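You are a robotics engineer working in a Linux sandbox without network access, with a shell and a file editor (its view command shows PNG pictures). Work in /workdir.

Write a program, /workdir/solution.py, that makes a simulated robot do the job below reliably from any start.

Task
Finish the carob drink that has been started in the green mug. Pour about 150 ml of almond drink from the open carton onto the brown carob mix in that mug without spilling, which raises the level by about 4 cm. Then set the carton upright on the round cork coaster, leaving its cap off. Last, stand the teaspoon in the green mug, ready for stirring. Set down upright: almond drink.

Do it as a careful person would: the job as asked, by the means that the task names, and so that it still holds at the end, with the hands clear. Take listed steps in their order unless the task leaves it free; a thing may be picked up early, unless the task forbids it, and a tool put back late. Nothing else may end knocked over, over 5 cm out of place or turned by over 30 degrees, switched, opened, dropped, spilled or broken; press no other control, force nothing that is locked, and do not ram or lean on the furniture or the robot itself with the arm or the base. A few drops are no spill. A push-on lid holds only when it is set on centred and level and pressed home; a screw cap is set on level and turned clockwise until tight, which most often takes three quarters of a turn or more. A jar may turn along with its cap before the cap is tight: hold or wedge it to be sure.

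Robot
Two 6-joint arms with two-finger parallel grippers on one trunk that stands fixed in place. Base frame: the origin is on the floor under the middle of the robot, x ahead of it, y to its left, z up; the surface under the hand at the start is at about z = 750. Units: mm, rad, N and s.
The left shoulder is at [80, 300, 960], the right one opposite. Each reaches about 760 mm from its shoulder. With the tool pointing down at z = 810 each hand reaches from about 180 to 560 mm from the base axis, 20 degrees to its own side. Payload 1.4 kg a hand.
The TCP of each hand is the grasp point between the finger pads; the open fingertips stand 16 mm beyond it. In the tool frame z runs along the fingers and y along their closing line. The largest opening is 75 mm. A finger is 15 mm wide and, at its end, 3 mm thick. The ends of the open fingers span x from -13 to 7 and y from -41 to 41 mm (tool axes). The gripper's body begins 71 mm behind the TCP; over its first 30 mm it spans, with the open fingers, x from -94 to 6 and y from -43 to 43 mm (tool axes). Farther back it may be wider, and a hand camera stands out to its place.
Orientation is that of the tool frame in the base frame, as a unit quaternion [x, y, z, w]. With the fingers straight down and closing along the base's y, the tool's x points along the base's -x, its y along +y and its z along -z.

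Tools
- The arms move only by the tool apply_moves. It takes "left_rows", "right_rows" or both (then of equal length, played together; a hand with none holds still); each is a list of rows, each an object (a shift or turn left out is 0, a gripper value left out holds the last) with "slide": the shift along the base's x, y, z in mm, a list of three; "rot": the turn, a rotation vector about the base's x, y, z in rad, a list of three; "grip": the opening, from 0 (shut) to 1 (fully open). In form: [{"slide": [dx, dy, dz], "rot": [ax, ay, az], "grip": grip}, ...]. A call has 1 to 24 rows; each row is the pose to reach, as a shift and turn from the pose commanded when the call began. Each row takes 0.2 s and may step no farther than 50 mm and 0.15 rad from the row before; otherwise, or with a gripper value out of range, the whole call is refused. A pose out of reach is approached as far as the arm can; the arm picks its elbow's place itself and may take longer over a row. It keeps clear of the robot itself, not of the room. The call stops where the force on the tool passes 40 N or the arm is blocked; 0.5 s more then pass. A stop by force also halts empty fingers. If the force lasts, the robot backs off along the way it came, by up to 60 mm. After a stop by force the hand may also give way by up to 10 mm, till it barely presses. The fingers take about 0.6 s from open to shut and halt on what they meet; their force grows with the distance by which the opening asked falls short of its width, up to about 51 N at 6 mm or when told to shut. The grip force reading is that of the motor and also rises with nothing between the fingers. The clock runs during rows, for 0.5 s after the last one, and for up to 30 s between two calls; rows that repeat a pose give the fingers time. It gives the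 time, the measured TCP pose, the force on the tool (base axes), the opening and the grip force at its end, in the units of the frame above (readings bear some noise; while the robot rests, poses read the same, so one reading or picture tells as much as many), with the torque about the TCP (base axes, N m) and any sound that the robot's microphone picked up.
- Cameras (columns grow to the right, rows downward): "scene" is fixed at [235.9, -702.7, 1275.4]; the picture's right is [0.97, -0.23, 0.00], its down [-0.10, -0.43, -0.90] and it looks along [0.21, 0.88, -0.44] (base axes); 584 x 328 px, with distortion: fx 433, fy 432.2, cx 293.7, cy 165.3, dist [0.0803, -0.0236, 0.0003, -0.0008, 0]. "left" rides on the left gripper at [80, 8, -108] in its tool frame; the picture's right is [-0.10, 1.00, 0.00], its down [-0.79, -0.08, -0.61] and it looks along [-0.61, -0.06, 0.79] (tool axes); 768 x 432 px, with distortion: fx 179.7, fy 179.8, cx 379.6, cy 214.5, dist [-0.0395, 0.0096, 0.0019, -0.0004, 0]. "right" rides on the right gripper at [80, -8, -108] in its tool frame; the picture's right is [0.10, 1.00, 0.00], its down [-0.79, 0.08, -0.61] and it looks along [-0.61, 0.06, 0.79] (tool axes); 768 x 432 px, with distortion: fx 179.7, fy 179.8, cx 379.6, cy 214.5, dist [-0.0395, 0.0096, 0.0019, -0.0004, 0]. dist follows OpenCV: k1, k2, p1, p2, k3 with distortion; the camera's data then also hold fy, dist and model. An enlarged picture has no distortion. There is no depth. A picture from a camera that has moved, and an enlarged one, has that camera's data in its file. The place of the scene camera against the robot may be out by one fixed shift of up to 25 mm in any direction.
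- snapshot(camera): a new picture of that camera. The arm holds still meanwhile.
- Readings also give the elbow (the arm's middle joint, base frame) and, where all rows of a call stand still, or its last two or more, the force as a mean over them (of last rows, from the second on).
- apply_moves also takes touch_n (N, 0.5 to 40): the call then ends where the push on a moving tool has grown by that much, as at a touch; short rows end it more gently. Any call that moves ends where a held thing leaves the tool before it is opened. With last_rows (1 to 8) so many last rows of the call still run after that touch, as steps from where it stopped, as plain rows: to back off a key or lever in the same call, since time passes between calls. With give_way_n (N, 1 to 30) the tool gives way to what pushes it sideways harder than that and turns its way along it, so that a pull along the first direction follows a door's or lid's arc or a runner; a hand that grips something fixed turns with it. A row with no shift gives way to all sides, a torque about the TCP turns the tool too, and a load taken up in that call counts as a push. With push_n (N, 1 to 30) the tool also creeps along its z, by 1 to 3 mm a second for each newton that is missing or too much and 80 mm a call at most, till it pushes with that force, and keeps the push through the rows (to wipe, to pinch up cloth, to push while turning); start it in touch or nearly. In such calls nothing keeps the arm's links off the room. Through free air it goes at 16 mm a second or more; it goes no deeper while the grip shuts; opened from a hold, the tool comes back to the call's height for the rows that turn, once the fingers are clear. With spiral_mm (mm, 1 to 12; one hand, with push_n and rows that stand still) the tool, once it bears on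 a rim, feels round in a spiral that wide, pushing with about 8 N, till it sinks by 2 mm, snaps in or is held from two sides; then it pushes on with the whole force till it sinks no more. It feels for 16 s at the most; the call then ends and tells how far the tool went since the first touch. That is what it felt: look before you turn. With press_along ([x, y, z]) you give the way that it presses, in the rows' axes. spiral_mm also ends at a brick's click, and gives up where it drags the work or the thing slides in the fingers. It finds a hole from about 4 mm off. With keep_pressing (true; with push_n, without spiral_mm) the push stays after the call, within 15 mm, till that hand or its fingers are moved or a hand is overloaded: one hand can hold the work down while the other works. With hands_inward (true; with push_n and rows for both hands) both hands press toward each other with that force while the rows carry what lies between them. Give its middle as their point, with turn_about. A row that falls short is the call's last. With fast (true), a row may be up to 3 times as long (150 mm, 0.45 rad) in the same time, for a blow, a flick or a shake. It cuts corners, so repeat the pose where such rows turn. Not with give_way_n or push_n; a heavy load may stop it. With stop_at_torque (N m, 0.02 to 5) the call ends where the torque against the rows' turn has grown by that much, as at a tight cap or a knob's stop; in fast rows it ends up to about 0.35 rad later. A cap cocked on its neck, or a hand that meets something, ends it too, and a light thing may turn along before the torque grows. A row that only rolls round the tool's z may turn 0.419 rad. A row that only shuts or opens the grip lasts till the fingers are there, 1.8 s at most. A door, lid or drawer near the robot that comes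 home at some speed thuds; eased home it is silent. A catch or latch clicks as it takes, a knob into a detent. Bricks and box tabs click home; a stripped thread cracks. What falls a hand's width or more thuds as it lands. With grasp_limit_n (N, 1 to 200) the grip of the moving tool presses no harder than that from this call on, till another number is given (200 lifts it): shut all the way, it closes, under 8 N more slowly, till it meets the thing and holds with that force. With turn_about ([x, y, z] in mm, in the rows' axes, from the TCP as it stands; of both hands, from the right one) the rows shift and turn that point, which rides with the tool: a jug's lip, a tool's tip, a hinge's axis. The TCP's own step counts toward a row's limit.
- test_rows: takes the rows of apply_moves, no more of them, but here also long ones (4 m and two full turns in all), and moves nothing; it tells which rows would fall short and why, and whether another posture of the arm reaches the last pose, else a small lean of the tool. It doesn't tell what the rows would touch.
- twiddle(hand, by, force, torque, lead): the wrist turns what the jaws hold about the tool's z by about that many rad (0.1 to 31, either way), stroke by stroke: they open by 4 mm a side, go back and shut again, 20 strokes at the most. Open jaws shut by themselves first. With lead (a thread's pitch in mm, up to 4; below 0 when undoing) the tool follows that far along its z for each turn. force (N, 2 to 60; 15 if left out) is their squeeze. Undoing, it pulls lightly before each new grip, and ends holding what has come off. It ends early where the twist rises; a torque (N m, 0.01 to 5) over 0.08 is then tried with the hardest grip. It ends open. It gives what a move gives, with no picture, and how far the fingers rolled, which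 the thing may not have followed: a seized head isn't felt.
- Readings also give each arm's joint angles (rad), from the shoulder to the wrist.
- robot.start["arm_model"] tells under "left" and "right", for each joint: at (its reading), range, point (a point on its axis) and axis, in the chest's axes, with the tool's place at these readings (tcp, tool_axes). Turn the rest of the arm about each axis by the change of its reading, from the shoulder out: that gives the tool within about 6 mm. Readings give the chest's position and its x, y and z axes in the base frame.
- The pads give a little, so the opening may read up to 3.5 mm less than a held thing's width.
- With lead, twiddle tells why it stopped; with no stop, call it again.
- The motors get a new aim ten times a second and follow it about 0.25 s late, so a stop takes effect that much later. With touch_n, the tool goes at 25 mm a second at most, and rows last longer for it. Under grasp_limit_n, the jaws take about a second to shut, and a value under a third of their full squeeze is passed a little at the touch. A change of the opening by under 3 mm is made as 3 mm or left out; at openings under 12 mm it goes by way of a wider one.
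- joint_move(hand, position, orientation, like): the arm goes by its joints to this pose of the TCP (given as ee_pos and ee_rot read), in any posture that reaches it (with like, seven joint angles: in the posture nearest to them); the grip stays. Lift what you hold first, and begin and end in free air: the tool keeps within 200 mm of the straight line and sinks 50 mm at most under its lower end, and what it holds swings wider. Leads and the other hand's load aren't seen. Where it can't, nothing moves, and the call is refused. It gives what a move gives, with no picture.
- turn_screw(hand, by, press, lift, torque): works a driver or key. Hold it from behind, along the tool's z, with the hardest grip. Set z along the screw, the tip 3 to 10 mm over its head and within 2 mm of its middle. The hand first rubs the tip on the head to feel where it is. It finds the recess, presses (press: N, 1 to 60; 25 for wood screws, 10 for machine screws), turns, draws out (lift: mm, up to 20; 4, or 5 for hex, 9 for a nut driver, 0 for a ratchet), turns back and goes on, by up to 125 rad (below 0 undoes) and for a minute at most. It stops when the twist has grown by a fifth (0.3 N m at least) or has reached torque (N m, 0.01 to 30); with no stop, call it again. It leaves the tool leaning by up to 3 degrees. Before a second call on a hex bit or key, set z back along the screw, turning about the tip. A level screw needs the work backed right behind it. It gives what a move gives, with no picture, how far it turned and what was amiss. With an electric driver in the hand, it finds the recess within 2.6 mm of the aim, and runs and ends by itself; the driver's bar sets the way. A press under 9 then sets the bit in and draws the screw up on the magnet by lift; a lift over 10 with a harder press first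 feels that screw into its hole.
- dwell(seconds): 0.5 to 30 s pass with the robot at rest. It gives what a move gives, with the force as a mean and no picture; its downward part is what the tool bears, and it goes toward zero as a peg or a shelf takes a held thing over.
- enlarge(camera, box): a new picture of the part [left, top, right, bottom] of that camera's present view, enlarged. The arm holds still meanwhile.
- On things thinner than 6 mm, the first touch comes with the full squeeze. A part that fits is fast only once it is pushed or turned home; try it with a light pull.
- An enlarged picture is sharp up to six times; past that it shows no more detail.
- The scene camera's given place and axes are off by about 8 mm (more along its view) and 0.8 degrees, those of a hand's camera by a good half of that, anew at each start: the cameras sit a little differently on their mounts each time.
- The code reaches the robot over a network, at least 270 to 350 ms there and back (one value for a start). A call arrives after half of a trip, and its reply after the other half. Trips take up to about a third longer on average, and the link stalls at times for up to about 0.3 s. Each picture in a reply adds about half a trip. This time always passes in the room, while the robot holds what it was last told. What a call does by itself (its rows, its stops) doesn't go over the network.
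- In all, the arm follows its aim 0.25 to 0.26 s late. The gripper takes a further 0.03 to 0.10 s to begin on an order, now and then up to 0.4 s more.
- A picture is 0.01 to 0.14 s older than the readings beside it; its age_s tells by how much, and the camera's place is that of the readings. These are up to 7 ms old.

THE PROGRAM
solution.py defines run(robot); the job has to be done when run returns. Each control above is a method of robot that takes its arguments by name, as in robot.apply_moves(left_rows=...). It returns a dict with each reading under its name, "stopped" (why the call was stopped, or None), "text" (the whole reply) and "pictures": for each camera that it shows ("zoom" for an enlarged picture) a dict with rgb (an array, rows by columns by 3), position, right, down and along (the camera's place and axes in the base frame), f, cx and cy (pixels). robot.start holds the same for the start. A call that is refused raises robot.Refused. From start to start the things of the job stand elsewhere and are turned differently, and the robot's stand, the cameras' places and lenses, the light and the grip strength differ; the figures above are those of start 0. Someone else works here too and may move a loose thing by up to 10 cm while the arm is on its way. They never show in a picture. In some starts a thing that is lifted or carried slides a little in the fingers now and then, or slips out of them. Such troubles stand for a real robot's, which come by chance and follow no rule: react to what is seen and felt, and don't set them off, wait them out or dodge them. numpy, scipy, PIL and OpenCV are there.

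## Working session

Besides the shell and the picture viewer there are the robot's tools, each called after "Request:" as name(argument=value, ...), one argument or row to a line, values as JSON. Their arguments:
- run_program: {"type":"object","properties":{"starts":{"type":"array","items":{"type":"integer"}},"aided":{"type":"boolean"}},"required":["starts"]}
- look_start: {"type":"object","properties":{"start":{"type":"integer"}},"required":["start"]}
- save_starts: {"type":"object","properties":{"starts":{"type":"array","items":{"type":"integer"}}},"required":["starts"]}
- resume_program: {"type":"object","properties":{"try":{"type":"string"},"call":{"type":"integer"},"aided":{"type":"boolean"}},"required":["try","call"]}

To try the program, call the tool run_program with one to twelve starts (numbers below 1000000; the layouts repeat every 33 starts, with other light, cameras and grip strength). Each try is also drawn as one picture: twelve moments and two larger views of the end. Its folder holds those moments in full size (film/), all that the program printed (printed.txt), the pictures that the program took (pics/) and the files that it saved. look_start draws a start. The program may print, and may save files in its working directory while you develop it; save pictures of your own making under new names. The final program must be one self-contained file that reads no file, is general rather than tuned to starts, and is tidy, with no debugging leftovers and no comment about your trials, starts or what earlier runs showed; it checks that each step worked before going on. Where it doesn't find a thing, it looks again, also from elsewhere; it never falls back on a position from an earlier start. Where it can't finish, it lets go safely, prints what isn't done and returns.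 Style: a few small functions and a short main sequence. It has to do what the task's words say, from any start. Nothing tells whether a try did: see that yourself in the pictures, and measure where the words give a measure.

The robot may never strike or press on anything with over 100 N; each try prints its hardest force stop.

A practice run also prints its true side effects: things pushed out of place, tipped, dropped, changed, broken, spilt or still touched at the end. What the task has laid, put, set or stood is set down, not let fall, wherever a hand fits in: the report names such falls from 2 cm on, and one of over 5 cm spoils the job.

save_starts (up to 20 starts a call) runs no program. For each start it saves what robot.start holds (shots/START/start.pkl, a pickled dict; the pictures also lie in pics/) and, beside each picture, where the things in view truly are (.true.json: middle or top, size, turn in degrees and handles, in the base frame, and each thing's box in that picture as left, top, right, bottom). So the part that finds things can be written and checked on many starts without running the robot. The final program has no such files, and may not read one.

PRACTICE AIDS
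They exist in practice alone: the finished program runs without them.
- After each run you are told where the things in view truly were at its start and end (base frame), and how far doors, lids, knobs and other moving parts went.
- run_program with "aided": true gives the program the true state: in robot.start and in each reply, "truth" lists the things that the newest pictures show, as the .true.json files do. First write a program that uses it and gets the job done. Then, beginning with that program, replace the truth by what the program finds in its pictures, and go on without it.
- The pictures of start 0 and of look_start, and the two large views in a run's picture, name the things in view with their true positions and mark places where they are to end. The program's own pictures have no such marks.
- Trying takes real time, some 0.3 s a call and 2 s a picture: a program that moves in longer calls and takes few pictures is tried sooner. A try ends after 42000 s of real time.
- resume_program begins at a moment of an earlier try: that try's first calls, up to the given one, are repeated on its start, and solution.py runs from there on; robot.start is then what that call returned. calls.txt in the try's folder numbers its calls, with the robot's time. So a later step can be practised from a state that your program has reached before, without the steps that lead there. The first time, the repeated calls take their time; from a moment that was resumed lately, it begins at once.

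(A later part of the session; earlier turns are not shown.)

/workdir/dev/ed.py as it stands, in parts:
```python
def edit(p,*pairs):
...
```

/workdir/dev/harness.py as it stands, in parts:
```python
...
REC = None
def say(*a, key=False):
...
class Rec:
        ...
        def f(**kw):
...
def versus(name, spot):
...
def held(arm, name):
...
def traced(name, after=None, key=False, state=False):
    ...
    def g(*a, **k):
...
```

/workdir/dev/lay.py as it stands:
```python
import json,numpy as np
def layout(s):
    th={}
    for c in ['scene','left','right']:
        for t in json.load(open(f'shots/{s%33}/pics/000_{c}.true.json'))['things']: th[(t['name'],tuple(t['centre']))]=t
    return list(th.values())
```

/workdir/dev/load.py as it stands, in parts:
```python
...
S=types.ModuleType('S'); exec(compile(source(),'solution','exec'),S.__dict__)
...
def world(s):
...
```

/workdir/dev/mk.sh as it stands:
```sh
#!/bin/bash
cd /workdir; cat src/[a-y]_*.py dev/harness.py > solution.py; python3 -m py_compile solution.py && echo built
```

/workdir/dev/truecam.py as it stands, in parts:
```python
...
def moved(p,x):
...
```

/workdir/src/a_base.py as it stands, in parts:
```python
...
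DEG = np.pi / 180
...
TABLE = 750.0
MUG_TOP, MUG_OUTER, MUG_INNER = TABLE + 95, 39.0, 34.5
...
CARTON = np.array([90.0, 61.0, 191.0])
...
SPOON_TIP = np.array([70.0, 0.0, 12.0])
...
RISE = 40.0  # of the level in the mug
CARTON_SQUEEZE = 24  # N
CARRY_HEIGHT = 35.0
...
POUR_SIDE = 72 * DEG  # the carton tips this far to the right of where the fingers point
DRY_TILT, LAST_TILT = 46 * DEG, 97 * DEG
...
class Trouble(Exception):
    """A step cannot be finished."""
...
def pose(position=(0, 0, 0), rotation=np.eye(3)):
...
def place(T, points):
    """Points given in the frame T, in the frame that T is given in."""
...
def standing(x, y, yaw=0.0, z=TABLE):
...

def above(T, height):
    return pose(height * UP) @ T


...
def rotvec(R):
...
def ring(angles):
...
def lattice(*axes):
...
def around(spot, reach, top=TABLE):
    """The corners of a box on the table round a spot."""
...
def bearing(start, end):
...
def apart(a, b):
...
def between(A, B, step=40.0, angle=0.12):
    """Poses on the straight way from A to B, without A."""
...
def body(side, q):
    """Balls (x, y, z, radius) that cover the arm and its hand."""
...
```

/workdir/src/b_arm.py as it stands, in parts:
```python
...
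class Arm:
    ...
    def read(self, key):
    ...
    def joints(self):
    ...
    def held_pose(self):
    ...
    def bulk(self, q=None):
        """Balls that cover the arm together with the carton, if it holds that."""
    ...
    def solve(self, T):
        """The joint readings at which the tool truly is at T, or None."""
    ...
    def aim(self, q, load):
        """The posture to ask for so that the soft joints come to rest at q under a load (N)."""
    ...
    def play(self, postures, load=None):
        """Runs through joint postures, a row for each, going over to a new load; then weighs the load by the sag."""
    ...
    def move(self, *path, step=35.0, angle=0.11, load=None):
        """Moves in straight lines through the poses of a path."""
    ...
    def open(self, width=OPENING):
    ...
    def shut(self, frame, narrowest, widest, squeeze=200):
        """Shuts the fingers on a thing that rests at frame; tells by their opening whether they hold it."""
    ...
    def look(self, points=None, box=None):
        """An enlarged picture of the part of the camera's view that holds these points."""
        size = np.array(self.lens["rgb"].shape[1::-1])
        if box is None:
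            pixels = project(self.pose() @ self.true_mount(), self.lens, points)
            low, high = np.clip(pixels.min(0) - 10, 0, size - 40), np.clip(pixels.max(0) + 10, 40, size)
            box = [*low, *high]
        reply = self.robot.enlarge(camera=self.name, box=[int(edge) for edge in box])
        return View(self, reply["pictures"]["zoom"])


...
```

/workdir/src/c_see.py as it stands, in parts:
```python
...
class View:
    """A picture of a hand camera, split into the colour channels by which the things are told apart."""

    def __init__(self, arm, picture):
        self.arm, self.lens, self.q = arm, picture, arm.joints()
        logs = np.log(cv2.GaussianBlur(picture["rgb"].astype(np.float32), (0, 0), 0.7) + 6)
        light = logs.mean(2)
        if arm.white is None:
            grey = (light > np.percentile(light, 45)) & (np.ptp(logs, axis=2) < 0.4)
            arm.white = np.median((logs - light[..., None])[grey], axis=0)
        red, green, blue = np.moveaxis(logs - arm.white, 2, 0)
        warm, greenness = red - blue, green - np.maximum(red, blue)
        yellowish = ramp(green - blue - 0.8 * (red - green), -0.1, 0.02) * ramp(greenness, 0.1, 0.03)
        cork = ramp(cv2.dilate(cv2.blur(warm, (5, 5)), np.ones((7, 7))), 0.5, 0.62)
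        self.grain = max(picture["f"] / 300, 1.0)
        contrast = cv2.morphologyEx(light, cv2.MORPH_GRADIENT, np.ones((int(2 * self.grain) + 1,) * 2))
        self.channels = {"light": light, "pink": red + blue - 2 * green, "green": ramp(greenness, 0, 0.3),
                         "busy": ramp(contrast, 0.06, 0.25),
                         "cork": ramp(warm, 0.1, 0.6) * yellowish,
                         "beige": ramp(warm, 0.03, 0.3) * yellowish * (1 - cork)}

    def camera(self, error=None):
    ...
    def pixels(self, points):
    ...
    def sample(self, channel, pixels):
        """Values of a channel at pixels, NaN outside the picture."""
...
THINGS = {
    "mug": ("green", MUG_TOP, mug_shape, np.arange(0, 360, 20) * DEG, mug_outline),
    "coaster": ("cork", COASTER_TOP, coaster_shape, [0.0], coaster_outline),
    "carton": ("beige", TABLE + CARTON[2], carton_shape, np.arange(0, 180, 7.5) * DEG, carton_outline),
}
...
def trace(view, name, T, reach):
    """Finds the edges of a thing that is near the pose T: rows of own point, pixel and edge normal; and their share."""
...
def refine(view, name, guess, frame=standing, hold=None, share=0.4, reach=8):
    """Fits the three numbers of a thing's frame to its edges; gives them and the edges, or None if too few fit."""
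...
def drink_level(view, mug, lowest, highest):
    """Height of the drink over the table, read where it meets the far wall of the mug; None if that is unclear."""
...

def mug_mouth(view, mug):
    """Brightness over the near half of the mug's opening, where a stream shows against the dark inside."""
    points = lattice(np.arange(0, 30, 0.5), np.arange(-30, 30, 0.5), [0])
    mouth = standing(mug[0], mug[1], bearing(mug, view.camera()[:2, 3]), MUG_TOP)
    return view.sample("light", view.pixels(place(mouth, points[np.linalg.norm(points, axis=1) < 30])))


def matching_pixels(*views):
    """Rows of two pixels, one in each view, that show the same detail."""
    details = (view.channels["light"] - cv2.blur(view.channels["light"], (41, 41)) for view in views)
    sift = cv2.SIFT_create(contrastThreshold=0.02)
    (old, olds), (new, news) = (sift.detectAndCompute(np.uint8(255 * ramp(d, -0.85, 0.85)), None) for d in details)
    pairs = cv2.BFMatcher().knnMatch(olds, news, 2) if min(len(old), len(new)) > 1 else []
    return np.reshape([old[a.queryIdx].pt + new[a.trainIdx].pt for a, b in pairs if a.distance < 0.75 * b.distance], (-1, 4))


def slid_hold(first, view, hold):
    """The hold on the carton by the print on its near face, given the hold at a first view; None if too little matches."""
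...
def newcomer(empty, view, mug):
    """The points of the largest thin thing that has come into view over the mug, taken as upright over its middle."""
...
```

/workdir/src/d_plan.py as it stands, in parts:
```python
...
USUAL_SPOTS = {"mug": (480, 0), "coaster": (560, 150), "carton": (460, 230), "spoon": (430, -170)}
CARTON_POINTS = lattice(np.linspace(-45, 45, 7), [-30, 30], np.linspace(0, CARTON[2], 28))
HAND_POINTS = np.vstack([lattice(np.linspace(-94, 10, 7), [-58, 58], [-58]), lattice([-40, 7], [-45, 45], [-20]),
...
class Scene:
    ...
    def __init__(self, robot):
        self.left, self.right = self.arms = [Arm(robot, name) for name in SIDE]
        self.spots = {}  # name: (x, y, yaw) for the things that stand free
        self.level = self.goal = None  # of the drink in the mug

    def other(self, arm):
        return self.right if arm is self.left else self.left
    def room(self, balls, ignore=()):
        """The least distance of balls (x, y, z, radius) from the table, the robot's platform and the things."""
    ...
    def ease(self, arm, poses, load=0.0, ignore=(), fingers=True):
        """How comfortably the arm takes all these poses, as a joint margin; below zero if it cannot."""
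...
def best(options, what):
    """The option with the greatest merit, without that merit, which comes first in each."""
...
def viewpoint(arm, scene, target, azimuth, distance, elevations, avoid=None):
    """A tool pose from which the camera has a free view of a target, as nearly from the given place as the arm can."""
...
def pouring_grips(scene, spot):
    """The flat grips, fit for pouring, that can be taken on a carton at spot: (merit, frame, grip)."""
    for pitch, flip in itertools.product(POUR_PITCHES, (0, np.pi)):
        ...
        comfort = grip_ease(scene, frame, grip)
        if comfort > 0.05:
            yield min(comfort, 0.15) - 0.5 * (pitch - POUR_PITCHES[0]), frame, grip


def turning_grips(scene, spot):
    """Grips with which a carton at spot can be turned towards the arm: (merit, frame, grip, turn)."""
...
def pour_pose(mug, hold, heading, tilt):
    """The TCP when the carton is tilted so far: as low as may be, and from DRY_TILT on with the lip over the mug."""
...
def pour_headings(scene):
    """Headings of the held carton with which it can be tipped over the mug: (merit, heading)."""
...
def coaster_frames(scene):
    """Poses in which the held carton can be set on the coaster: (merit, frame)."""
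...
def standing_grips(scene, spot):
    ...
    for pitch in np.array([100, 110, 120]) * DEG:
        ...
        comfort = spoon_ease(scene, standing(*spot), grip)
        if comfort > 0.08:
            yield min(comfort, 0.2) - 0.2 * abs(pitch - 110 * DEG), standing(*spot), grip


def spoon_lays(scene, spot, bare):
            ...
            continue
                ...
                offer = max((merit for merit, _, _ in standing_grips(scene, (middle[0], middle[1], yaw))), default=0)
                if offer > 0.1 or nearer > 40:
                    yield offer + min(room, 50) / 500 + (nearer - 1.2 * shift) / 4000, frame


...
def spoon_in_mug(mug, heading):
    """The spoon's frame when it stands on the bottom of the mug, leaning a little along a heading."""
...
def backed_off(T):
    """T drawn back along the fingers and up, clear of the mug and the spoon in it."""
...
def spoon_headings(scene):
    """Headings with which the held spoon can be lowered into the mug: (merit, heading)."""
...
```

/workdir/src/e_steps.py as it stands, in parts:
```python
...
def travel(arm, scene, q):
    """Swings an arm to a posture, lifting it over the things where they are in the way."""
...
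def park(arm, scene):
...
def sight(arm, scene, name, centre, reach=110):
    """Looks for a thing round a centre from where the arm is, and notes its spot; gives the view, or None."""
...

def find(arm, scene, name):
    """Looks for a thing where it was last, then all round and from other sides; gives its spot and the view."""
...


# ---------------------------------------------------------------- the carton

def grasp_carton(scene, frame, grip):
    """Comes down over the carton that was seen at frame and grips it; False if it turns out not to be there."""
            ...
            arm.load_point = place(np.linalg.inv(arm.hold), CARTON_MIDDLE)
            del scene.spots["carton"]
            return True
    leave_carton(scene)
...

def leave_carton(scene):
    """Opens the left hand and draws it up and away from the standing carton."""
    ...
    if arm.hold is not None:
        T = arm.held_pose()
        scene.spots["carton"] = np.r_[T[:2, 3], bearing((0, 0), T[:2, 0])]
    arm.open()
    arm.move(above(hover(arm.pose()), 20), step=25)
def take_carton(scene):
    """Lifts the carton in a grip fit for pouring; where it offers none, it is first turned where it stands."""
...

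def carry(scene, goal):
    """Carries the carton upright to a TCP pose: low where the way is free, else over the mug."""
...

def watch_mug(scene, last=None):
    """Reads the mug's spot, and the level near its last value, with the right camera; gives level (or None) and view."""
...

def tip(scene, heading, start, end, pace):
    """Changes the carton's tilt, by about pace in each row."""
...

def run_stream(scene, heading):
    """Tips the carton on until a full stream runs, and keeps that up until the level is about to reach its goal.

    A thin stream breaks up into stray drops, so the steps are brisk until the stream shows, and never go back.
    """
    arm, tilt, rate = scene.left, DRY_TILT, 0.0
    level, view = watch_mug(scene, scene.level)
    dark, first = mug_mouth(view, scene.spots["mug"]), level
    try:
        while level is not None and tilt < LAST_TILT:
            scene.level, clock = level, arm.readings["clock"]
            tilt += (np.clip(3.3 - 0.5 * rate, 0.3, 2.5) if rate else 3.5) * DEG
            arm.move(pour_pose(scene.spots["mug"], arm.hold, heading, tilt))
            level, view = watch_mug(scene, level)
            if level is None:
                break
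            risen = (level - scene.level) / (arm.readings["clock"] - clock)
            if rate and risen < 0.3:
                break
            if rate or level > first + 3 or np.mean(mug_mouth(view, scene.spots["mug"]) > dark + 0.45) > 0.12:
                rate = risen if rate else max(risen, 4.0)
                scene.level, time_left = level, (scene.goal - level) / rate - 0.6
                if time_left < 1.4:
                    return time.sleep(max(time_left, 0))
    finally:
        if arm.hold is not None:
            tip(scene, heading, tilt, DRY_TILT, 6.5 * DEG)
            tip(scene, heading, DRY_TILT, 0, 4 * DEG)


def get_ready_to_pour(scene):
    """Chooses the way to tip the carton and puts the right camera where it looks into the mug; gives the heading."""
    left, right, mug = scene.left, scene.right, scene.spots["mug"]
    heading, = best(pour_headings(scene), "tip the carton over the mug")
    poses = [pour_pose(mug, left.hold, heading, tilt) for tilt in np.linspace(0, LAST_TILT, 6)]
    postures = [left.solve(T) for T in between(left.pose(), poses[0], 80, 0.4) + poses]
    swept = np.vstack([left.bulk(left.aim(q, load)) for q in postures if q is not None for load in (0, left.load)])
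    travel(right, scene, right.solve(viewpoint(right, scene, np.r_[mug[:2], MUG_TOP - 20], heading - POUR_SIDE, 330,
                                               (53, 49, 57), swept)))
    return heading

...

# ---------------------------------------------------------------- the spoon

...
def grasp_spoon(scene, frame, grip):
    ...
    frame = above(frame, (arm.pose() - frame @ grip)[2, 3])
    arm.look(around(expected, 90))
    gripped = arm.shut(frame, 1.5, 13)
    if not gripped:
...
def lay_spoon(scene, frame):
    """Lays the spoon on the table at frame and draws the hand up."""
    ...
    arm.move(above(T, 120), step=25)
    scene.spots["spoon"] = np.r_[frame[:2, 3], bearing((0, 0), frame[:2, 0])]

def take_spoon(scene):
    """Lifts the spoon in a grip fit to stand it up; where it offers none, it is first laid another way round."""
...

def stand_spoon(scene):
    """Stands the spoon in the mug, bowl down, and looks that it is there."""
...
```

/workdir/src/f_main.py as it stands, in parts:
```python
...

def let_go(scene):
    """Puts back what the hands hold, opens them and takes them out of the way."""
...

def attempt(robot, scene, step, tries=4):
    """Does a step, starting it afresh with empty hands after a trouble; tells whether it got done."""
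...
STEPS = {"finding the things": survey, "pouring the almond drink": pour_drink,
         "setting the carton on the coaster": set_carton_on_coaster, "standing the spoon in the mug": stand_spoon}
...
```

View /workdir/dev/m.png

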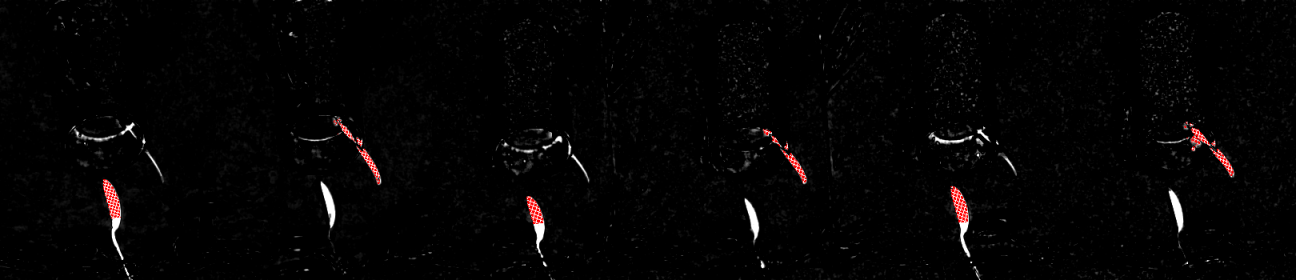

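```bash
cd /workdir; python3 - <<'E'
import sys; sys.path.insert(0,'dev')
from ed import edit
edit('src/d_plan.py',
'''        self.level = self.goal = None  # of the drink in the mug
''','''        self.level = self.goal = None  # of the drink in the mug
        self.first_view = self.first_hold = None  # of the carton in the fingers
''',
"        if comfort > 0.08:\n            yield min(comfort, 0.2)","        if comfort > 0.05:\n            yield min(comfort, 0.2)",
"if offer > 0.1 or nearer > 40","if offer > 0.11 or nearer > 40",
'''CARTON_POINTS =''','''SEARCH_SHIFTS = [np.zeros(3), *(160 * ring(np.array([0, 180, 240, 300, 120, 60]) * DEG))]
CARTON_POINTS =''')
edit('src/e_steps.py',
("def find(","# ---------------------------------------------------------------- the carton"),
'''def look_from(arm, scene, *where):
    travel(arm, scene, arm.solve(viewpoint(arm, scene, *where)))


def find(arm, scene, name):
    """Looks for a thing where it was last, then all round and from other sides; gives its spot and the view."""
    last = np.r_[scene.spots.get(name, USUAL_SPOTS[name])[:2], THINGS[name][1] if name in THINGS else TABLE]
    for aside, shift in itertools.product((0, 0.8, -0.8), SEARCH_SHIFTS):
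        target = last + shift
        try:
            T = viewpoint(arm, scene, target, bearing(target, arm.shoulder) + aside, 270, (55, 48, 62, 40, 33))
        except Trouble:
            continue
        travel(arm, scene, arm.solve(T))
        view = sight(arm, scene, name, target)
        if view:
            return scene.spots[name], view
    raise Trouble(f"the {name} was not found")


''',
'''            del scene.spots["carton"]
''','''            scene.first_view, scene.first_hold = look_at_print(arm), arm.hold
            del scene.spots["carton"]
''',
'''def grasp_carton(''','''def look_at_print(arm):
    """A picture of the held carton's near face, up to the fingers."""
    return arm.look(place(arm.pose(), [[0, -60, 0], [0, 60, 0], [120, -40, -30], [120, 45, -30]]))


def check_carton(scene):
    """Looks how the carton sits in the fingers and corrects the hold; a long slide is a trouble."""
    arm, first = scene.left, scene.first_hold
    hold = slid_hold(scene.first_view, look_at_print(arm), first)
    arm.hold = above(arm.hold, arm.held_pose()[2, 3] - TABLE) if hold is None else hold
    if hold is None or np.linalg.norm((hold - first)[:3, 3]) > 15 or hold[:3, 2] @ first[:3, 2] < np.cos(12 * DEG):
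        raise Trouble("the carton has slid in the fingers")


def grasp_carton(''',
("def carry(","def watch_mug("),
'''def carry(scene, frame):
    """Carries the carton upright and low over the table to a frame, round the mug where that is in the way."""
    arm, start, mug = scene.left, scene.left.held_pose(), scene.spots["mug"]
    halfway = between(start, frame, 1)
    halfway = halfway[len(halfway) // 2]
    away = ring(bearing(mug, halfway[:2, 3]))
    for route in (*([pose(detour * away) @ halfway] for detour in (0, 30, 60, 100)), [above(start, 100), above(frame, 100)]):
        frames = [F for A, B in zip([start] + route, route + [frame]) for F in between(A, B, 20)]
        cartons = np.vstack([place(F, CARTON_POINTS) for F in frames])
        clear = len(route) > 1 or scene.room(np.c_[cartons, np.zeros(len(cartons))], ["table"]) > 8
        if clear and scene.ease(arm, [F @ arm.hold for F in frames], arm.load) > 0.02:
            return arm.move(*(F @ arm.hold for F in route + [frame]), step=20, angle=0.08)
    raise Trouble("the carton finds no free way")


def set_down(scene, frame):
    """Lowers the carton to a frame, lets the surface take its weight and lets go."""
    arm = scene.left
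    T = frame @ arm.hold
    if arm.pose()[2, 3] > T[2, 3] + 12:
        arm.move(above(T, 10), step=10)
    arm.play([arm.solve(above(T, 3))] + [arm.solve(T)] * 6, load=0)
    leave_carton(scene)


''',
("def watch_mug(","def tip("),
'''def watch_mug(arm, scene):
    """A view of the mug and the room over it, by which its spot is corrected; None if the mug is no longer there."""
    mug = scene.spots["mug"]
    view = arm.look(np.vstack([around(mug, 52, MUG_TOP), np.r_[mug[:2], MUG_TOP + 90]]))
    seen = refine(view, "mug", mug)
    if seen is None:
        return None
    scene.spots["mug"] = seen[0]
    return view


''',
("def run_stream(","# ---------------------------------------------------------------- the spoon"),
'''def run_stream(scene, heading):
    """Tips the carton on until a full stream runs, and keeps that up until the level is about to reach its goal.

    A thin stream breaks up into stray drops, so the steps are brisk until the stream shows, and never go back.
    While splashes hide the level it is taken to go on rising, for a few seconds.
    """
    arm, tilt, rate = scene.left, DRY_TILT, 0.0
    clock = read_at = arm.readings["clock"]
    try:
        check_carton(scene)
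        view = dry = watch_mug(scene.right, scene)
        while view and tilt < LAST_TILT and clock < read_at + 4:
            tilt += (np.clip(3.8 - 0.5 * rate, 0.3, 2.8) if rate else 4.5) * DEG
            arm.move(pour_pose(scene.spots["mug"], arm.hold, heading, tilt))
            view, clock, mug = watch_mug(scene.right, scene), arm.readings["clock"], scene.spots["mug"]
            level = view and drink_level(view, mug, scene.level - 5, scene.level + 10 + 6 * (clock - read_at))
            risen = level - scene.level if level else 0.0
            if not rate and risen < 5 and not (view and stream_shows(dry, view, mug)):
                read_at = clock
                continue
            if risen > 0.5:
                rate, scene.level, read_at = max(risen / (clock - read_at), 2.0), level, clock
            else:
                rate = max(rate, 3.0)
            time_left = (scene.goal - scene.level) / max(rate, 3.5) - (clock - read_at) - AFTERFLOW
            if time_left < 2:
                return time.sleep(max(time_left, 0))
    finally:
        if arm.hold is not None:
            tip(scene, heading, tilt, DRY_TILT, 6.5 * DEG)
            tip(scene, heading, DRY_TILT, 0, 4 * DEG)


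def get_ready_to_pour(scene):
    """Chooses the way to tip the carton and puts the right camera where it looks into the mug; gives the heading."""
    left, mug = scene.left, scene.spots["mug"]
    heading, = best(pour_headings(scene), "tip the carton over the mug")
    poses = [pour_pose(mug, left.hold, heading, tilt) for tilt in np.linspace(0, LAST_TILT, 6)]
    postures = [left.solve(T) for T in between(left.pose(), poses[0], 80, 0.4) + poses]
    swept = np.vstack([left.bulk(left.aim(q, load)) for q in postures if q is not None for load in (0, left.load)])
    look_from(scene.right, scene, np.r_[mug[:2], MUG_TOP - 20], heading - POUR_SIDE, 370, (55, 53, 57), swept)
    return heading


def read_level(scene):
    """Reads the resting level in the mug, and at the first time sets its goal; False if it is not seen."""
    view = watch_mug(scene.right, scene)
    level = view and drink_level(view, scene.spots["mug"], *((scene.level - 8, 80) if scene.goal else (10, 48)))
    if level:
        scene.level, scene.goal = level, scene.goal or level + RISE
    return bool(level)


def pour_drink(scene):
    """Pours until the level in the mug has risen by RISE."""
    take_carton(scene)
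    for _ in range(6):
        heading = get_ready_to_pour(scene)
        check_carton(scene)
        if read_level(scene) and scene.level < scene.goal - SHORTFALL:
            carry(scene, pour_pose(scene.spots["mug"], scene.left.hold, heading, 0) @ np.linalg.inv(scene.left.hold))
            check_carton(scene)
            if watch_mug(scene.right, scene):
                tip(scene, heading, 0, DRY_TILT, 3 * DEG)
                run_stream(scene, heading)
        if not read_level(scene):
            find(scene.right, scene, "mug")
        elif scene.level >= scene.goal - SHORTFALL:
            return
    raise Trouble("the level in the mug did not come right")


def coaster_shows(view, spot):
    """Whether enough of the coaster's rim shows round a spot, with the carton over it."""
    return refine(view, "coaster", spot * [1, 1, 0], share=0.14) is not None


def set_carton_on_coaster(scene):
    """Sets the carton on the coaster and looks that it stands there."""
    left, right = scene.arms
    if left.hold is None:
        take_carton(scene)
    for aside in (0, 0.7, -0.7, 0):
        coaster, _ = find(right, scene, "coaster")
        frame, = best(coaster_frames(scene), "reach the coaster")
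        postures = np.linspace(left.joints(), left.solve(above(frame @ left.hold, CARRY_HEIGHT)), 5)
        look_from(right, scene, np.r_[coaster[:2], TABLE], bearing(coaster, right.shoulder) + aside, 380, (48, 42, 54),
                  np.vstack([left.bulk(left.aim(q, left.load)) for q in postures]))
        check_carton(scene)
        waiting = left.held_pose()
        carry(scene, above(frame, CARRY_HEIGHT))
        check_carton(scene)
        if coaster_shows(right.look(around(coaster, 80)), coaster):
            break
        carry(scene, waiting)
    else:
        raise Trouble("the coaster was not seen under the carton")
    set_down(scene, frame)
    views = [right.look(around(coaster, 80))]
    park(right, scene)
    carton, view = find(left, scene, "carton")
    if apart(carton, coaster) > 22 or not any(coaster_shows(v, coaster) for v in views + [view]):
        raise Trouble("the carton did not come to stand on the coaster")


''',
'''    arm.look(around(expected, 90))
    gripped = arm.shut(frame, 1.5, 13)''','''    gripped = arm.shut(frame, 0.8, 13)''',
("def stand_spoon(",None),
'''def aim_spoon(scene, aside):
    """Brings the spoon's tip over the mug, watched by the left camera.

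    Gives the TCP's pose with the spoon standing, and a view of the mug still empty; None if the mug has moved.
    """
    left, right = scene.arms
    mug, _ = find(left, scene, "mug")
    heading, = best(spoon_headings(scene), "bring the spoon over the mug")
    T = spoon_in_mug(mug, heading) @ right.hold
    swept = np.vstack([right.body(q) for q in np.linspace(right.joints(), right.solve(above(T, 115)), 5)])
    look_from(left, scene, np.r_[mug[:2], MUG_TOP + 20], heading + np.pi / 2 + aside, 330, (30, 38, 46), swept)
    travel(right, scene, right.solve(above(T, 165)))
    empty = left.look(around(mug, 80, MUG_TOP + 100))
    right.move(above(T, 115))
    view = left.look(around(mug, 80, MUG_TOP + 100))
    if refine(view, "mug", mug) is None:
        right.move(above(T, 165))
        return None
    bowl = newcomer(empty, view, mug)
    if len(bowl) < 40:
        raise Trouble("the spoon is not seen over the mug")
    miss = bowl[np.argsort(bowl[:, 2])[:15]].mean(0) - place(right.held_pose(), SPOON_TIP)
    if np.linalg.norm(miss) > 28:
        raise Trouble("the spoon has slid in the fingers")
    return pose(-miss * [1, 1, 0.5]) @ T, empty


def stand_spoon(scene):
    """Stands the spoon in the mug, bowl down, and looks that it is there."""
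    left, right = scene.arms
    park(left, scene)
    take_spoon(scene)
    aimed = aim_spoon(scene, 0) or aim_spoon(scene, -0.4) or aim_spoon(scene, 0.4)
    if aimed is None:
        raise Trouble("the mug was not seen under the spoon")
    T, empty = aimed
    right.move(above(T, 100), above(T, 15), step=15)
    right.move(T)
    right.open(35)
    right.move(backed_off(T), above(backed_off(T), 80), step=20)
    park(right, scene)
    if len(newcomer(empty, left.look(box=empty.box), scene.spots["mug"])) < 40:
        raise Trouble("the spoon is not seen in the mug")
    park(left, scene)


''')
edit('src/a_base.py','''CARTON_SQUEEZE =''','''SHORTFALL = 5.0  # of the level that is not worth topping up
AFTERFLOW = 0.5  # s that the stream runs on after the order to tip back
CARTON_SQUEEZE =''')
edit('src/b_arm.py','return View(self, reply["pictures"]["zoom"])','return View(self, reply["pictures"]["zoom"], box)')
edit('src/c_see.py','''    def __init__(self, arm, picture):
        self.arm, self.lens, self.q = arm, picture, arm.joints()''','''    def __init__(self, arm, picture, box=None):
        self.arm, self.lens, self.box, self.q = arm, picture, box, arm.joints()''',
("def mug_mouth(","def matching_pixels("),
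'''def stream_shows(dry, view, mug):
    """Whether something bright has come in front of the mug's dark inside since a view taken before the pouring."""
    points = lattice(np.arange(0, 30, 0.5), np.arange(-30, 30, 0.5), [0])
    mouth = standing(mug[0], mug[1], bearing(mug, view.camera()[:2, 3]), MUG_TOP)
    points = place(mouth, points[np.linalg.norm(points, axis=1) < 30])
    before, after = (v.sample("light", v.pixels(points)) for v in (dry, view))
    return np.mean(after > before + 0.45) > 0.05


''')
edit('src/f_main.py',("def let_go(","def attempt("),
'''def put_carton_back(scene):
    """Sets the held carton down where it is, or where it was taken if it hangs over the coaster."""
    arm = scene.left
    T = arm.held_pose()
    frame = standing(*spot_of(T))
    if T[2, 3] > TABLE + 12 and apart(T[:2, 3], scene.spots.get("coaster", (0, 0))) < 105:
        frame = arm.taken_at
        carry(scene, above(frame, CARRY_HEIGHT))
    set_down(scene, frame)


def let_go(scene):
    """Puts down what the hands hold, opens them and takes them out of the way."""
    left, right = scene.arms
    if left.hold is not None:
        put_carton_back(scene)
    scene.spots.setdefault("carton", np.r_[left.pose()[:2, 3], 0])
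    if left.pose()[2, 3] < TABLE + CARTON[2] + 25:
        leave_carton(scene)
    park(left, scene)
    if right.hold is None:
        right.open(40)
    right.move(above(right.pose(), max(TABLE + (120 if right.hold is None else 240) - right.pose()[2, 3], 0)), step=25)
    if right.hold is not None:
        travel(right, scene, right.solve(above(right.taken_at @ right.hold, 120)))
        lay_spoon(scene, right.taken_at)
    park(right, scene)


''',"tries=4","tries=5")
edit('src/a_base.py','''def above(''','''def spot_of(T):
    return np.r_[T[:2, 3], np.arctan2(T[1, 0], T[0, 0])]


def above(''')
edit('src/e_steps.py','''        T = arm.held_pose()
        scene.spots["carton"] = np.r_[T[:2, 3], bearing((0, 0), T[:2, 0])]
''','''        scene.spots["carton"] = spot_of(arm.held_pose())
''','''np.r_[frame[:2, 3], bearing((0, 0), frame[:2, 0])]''','spot_of(frame)')
E
cat > dev/traces.py <<'E'
for n in ('pour_drink', 'set_carton_on_coaster', 'stand_spoon', 'take_carton', 'take_spoon', 'let_go'): traced(n, state=True)
traced('survey', lambda r, sc: [(n, versus(n, s)) for n, s in sc.spots.items()] + [a.tips is not None for a in sc.arms], state=True)
traced('sight', lambda r, arm, sc, name, *a: f'{arm.name} {name} ' + (f'{sc.spots[name][:2]} {versus(name, sc.spots[name])}' if r else 'NONE'))
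traced('grasp_carton', lambda r, sc, f, g: f'{r} pitch {np.degrees(np.arcsin(-g[2, 2])):.0f} ' + (f'hold-grip {(sc.left.hold - g)[:3, 3]} w {sc.left.held_width}' if r else ''))
traced('drink_level', lambda r, v, mug, *a: f'{r and round(r, 1)} t={REC.scene.left.readings["clock"]} {versus("mug", mug)} {held(REC.scene.left, "carton")}')
traced('stream_shows', lambda r, *a: r)
traced('slid_hold', lambda r, f, v, h: r is not None and f'{(r - h)[:3, 3]} {np.degrees(rotvec(h[:3, :3].T @ r[:3, :3]))[1]:.1f}deg')
traced('matching_pixels', lambda r, *a: len(r))
traced('check_carton', lambda r, sc: held(sc.left, 'carton'))
traced('coaster_shows', lambda r, v, s: f'{r} {trace(v, "coaster", standing(*s), 8)[1]:.2f}')
traced('newcomer', lambda r, e, v, mug: f'{len(r)} ' + (f'{r[r[:, 2].argmin()] - np.r_[mug[:2], MUG_TOP]}' if len(r) else '') + (f' expect {place(REC.scene.right.held_pose(), SPOON_TIP) - np.r_[mug[:2], MUG_TOP]} {held(REC.scene.right, "spoon")}' if REC.scene.right.hold is not None else ''))
traced('carry', lambda r, sc, g: f'off {(sc.left.held_pose() - g)[:3, 3]} {held(sc.left, "carton")}')
traced('set_down', lambda r, sc, f: f'{sc.spots["carton"][:2]} aim {f[:2, 3]}')
traced('touch_down', lambda r, arm, T: f'off {(arm.pose() - T)[:3, 3]}')
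traced('grasp_spoon', lambda r, sc, f, g: f'{r} z {g[:3, 2] * 100} w {sc.right.held_width}')
traced('lay_spoon', lambda r, sc, f: f'{sc.spots["spoon"][:2]}')
_match = match
def match(layout, steps, shape, *a, **k):
    r = _match(layout, steps, shape, *a, **k)
    if shape is spoon_shape and steps[1] - steps[0] == 1: say(f'spoon score {r[0]:.2f}')
    return r
if os.path.exists('/workdir/dev/only.txt'):
    for k in list(STEPS):
        if STEPS[k].__name__ not in open('/workdir/dev/only.txt').read().split(): del STEPS[k]
E
sh dev/mk.sh; python3 - <<'E'
import sys; sys.path.insert(0,'/workdir/dev')
from load import *
for t in layout(4): print(t['name'],t['centre'],t.get('size'))
E
```

```text
built
almond drink carton [483.0, 290.0, 851.0] [90.0, 61.0, 203.0]
mug [407.0, -12.0, 797.0] [116.0, 78.0, 95.0]
coaster [450.0, 131.0, 753.0] [100.0, 100.0, 6.0]
teaspoon [250.0, -225.0, 757.0] [140.0, 29.0, 14.0]
lid [350.0, 370.0, 755.0] [27.0, 27.0, 11.0]
small dish [635.0, -345.0, 763.0] [85.0, 85.0, 26.0]
kitchen scale tare button [472.0, 491.0, 769.0] None
napkin [561.0, -526.0, 752.0] None
lid [635.0, 275.0, 849.0] [61.0, 61.0, 15.0]
carob jar [635.0, 275.0, 801.0] [72.0, 72.0, 103.0]
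kitchen scale [555.0, 550.0, 759.0] [170.0, 220.0, 18.0]
painted mug [750.0, -98.0, 801.0] [118.0, 81.0, 103.0]
```

```bash
cd /workdir; cat > dev/clear.py <<'E'
import sys,time; sys.path.insert(0,'/workdir/dev')
from load import *
np.set_printoptions(precision=0,suppress=True,linewidth=200)
DEG=S.DEG
def others(s): return [t for t in layout(s) if t['name'] not in ('almond drink carton','mug','coaster','teaspoon') and t.get('size') and t['centre'][2]+t['size'][2]/2>775]
def dist(things,balls):
    return min((np.min(np.maximum(np.hypot(balls[:,0]-t['centre'][0],balls[:,1]-t['centre'][1])-max(t['size'][:2])/2,balls[:,2]-t['centre'][2]-t['size'][2]/2)-balls[:,3]),t['name']) for t in things)
for s in range(33):
    sc=world(s); left,right=sc.arms; th=others(s); spot=sc.spots['carton']; turned=0
    while True:
        o=list(S.pouring_grips(sc,spot))
        if o: break
        f,g,fur=S.best(S.turning_grips(sc,spot),''); spot=spot+[0,0,fur]; turned+=1
    frame,grip=S.best(o,''); left.hold=grip; left.load=9; left.load_point=S.place(np.linalg.inv(grip),S.CARTON_MIDDLE); del sc.spots['carton']; mug=sc.spots['mug']
    state={'q':left.solve(S.above(frame@grip,35))}; left.joints=lambda: state['q']; seen=[]
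    def play(postures,load=None):
        for q in postures:
            P=S.place(left.pose(q)@np.linalg.inv(left.hold),S.CARTON_POINTS); seen.append(np.vstack([left.body(q),np.c_[P,np.zeros(len(P))]]))
        state['q']=postures[-1]
    left.play=play
    def report(tag):
        B=np.vstack(seen); d=dist(th,B); z=max(b[-len(S.CARTON_POINTS):,2].min() for b in seen)-750; seen.clear(); return f'{tag} {d[0]:.0f}{d[1][:7] if d[0]<40 else ""} z{z:.0f}'
    heading,=S.best(S.pour_headings(sc),''); out=[]
    try:
        S.carry(sc,S.pour_pose(mug,grip,heading,0)@np.linalg.inv(grip)); out.append(report('carry'))
        S.tip(sc,heading,0,90*DEG,5*DEG); out.append(report('tip')); S.tip(sc,heading,90*DEG,0,5*DEG); seen.clear()
        fr,=S.best(S.coaster_frames(sc),''); S.carry(sc,S.above(fr,35)); left.move(fr@grip); out.append(report('coaster'))
    except S.Trouble as e: out.append(str(e))
    print(s,'turns',turned,f'head {np.degrees(heading):.0f}',' | '.join(out))
E
python3 dev/clear.py
```

```text
0 turns 0 head -35 carry 164 z35 | tip 138 z107 | coaster 67 z41
1 turns 0 head -40 carry 165 z35 | tip 151 z113 | coaster 167 z41
2 turns 0 head -30 carry 42 z35 | tip 39small d z107 | coaster 54 z41
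3 turns 1 head -40 carry 168 z35 | tip 165 z107 | coaster 22small d z41
4 turns 0 head -40 carry 68 z35 | tip 96 z107 | coaster 132 z41
5 turns 0 head -40 carry 141 z35 | tip 121 z107 | coaster 31small d z41
6 turns 0 head -30 carry 103 z35 | tip 71 z107 | coaster 43 z41
7 turns 0 head -35 carry 122 z35 | tip 133 z107 | coaster 112 z41
8 turns 0 head -35 carry 81 z35 | tip 70 z107 | coaster 49 z41
9 turns 0 head -30 carry 92 z35 | tip 86 z107 | coaster 83 z41
10 turns 0 head -40 carry 195 z35 | tip 164 z107 | coaster 134 z41
11 turns 1 head -30 carry 103 z35 | tip 119 z107 | coaster 41 z41
12 turns 0 head -30 carry 152 z35 | tip 195 z107 | coaster 62 z41
13 turns 0 head -45 carry 115 z35 | tip 138 z112 | coaster 131 z41
14 turns 0 head -30 carry 61 z35 | tip 59 z107 | coaster 62 z41
15 turns 0 head -30 carry 149 z35 | tip 131 z107 | coaster 122 z41
16 turns 0 head -40 carry 180 z35 | tip 153 z113 | coaster 44 z41
17 turns 0 head -35 carry 72 z35 | tip 81 z107 | coaster 46 z41
18 turns 0 head -35 carry 210 z35 | tip 209 z107 | coaster 56 z41
19 turns 0 head -30 carry 60 z35 | tip 59 z107 | coaster 49 z41
20 turns 0 head -25 carry 132 z35 | tip 159 z112 | coaster 33carob j z41
21 turns 0 head -40 carry 144 z35 | tip 152 z107 | coaster 147 z41
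22 turns 0 head -45 carry 208 z35 | tip 181 z107 | coaster 50 z41
23 turns 0 head -30 carry 52 z35 | tip 52 z107 | coaster 52 z41
24 turns 1 head -35 carry 39small d z35 | tip 39small d z107 | coaster 39small d z141
25 turns 0 head -35 carry 93 z35 | tip 104 z107 | coaster 116 z41
26 turns 1 head -35 carry 98 z35 | tip 73 z107 | coaster 56 z41
27 turns 0 head -35 carry 132 z35 | tip 123 z107 | coaster 90 z41
28 turns 0 head -35 carry 145 z35 | tip 113 z107 | coaster 110 z41
29 turns 1 head -45 carry 96 z35 | tip 84 z107 | coaster 23lid z41
30 turns 0 head -35 carry 160 z35 | tip 142 z107 | coaster 76 z41
31 turns 0 head -25 carry 38carob j z35 | tip 54 z107 | coaster 61 z41
32 turns 1 head -45 carry 55 z35 | tip 147 z107 | coaster 146 z41
```

```bash
cd /workdir; rm -rf runs/00[3-9]_* runs/01[01]_*/log.pkl; sh dev/mk.sh
```

```text
built
```

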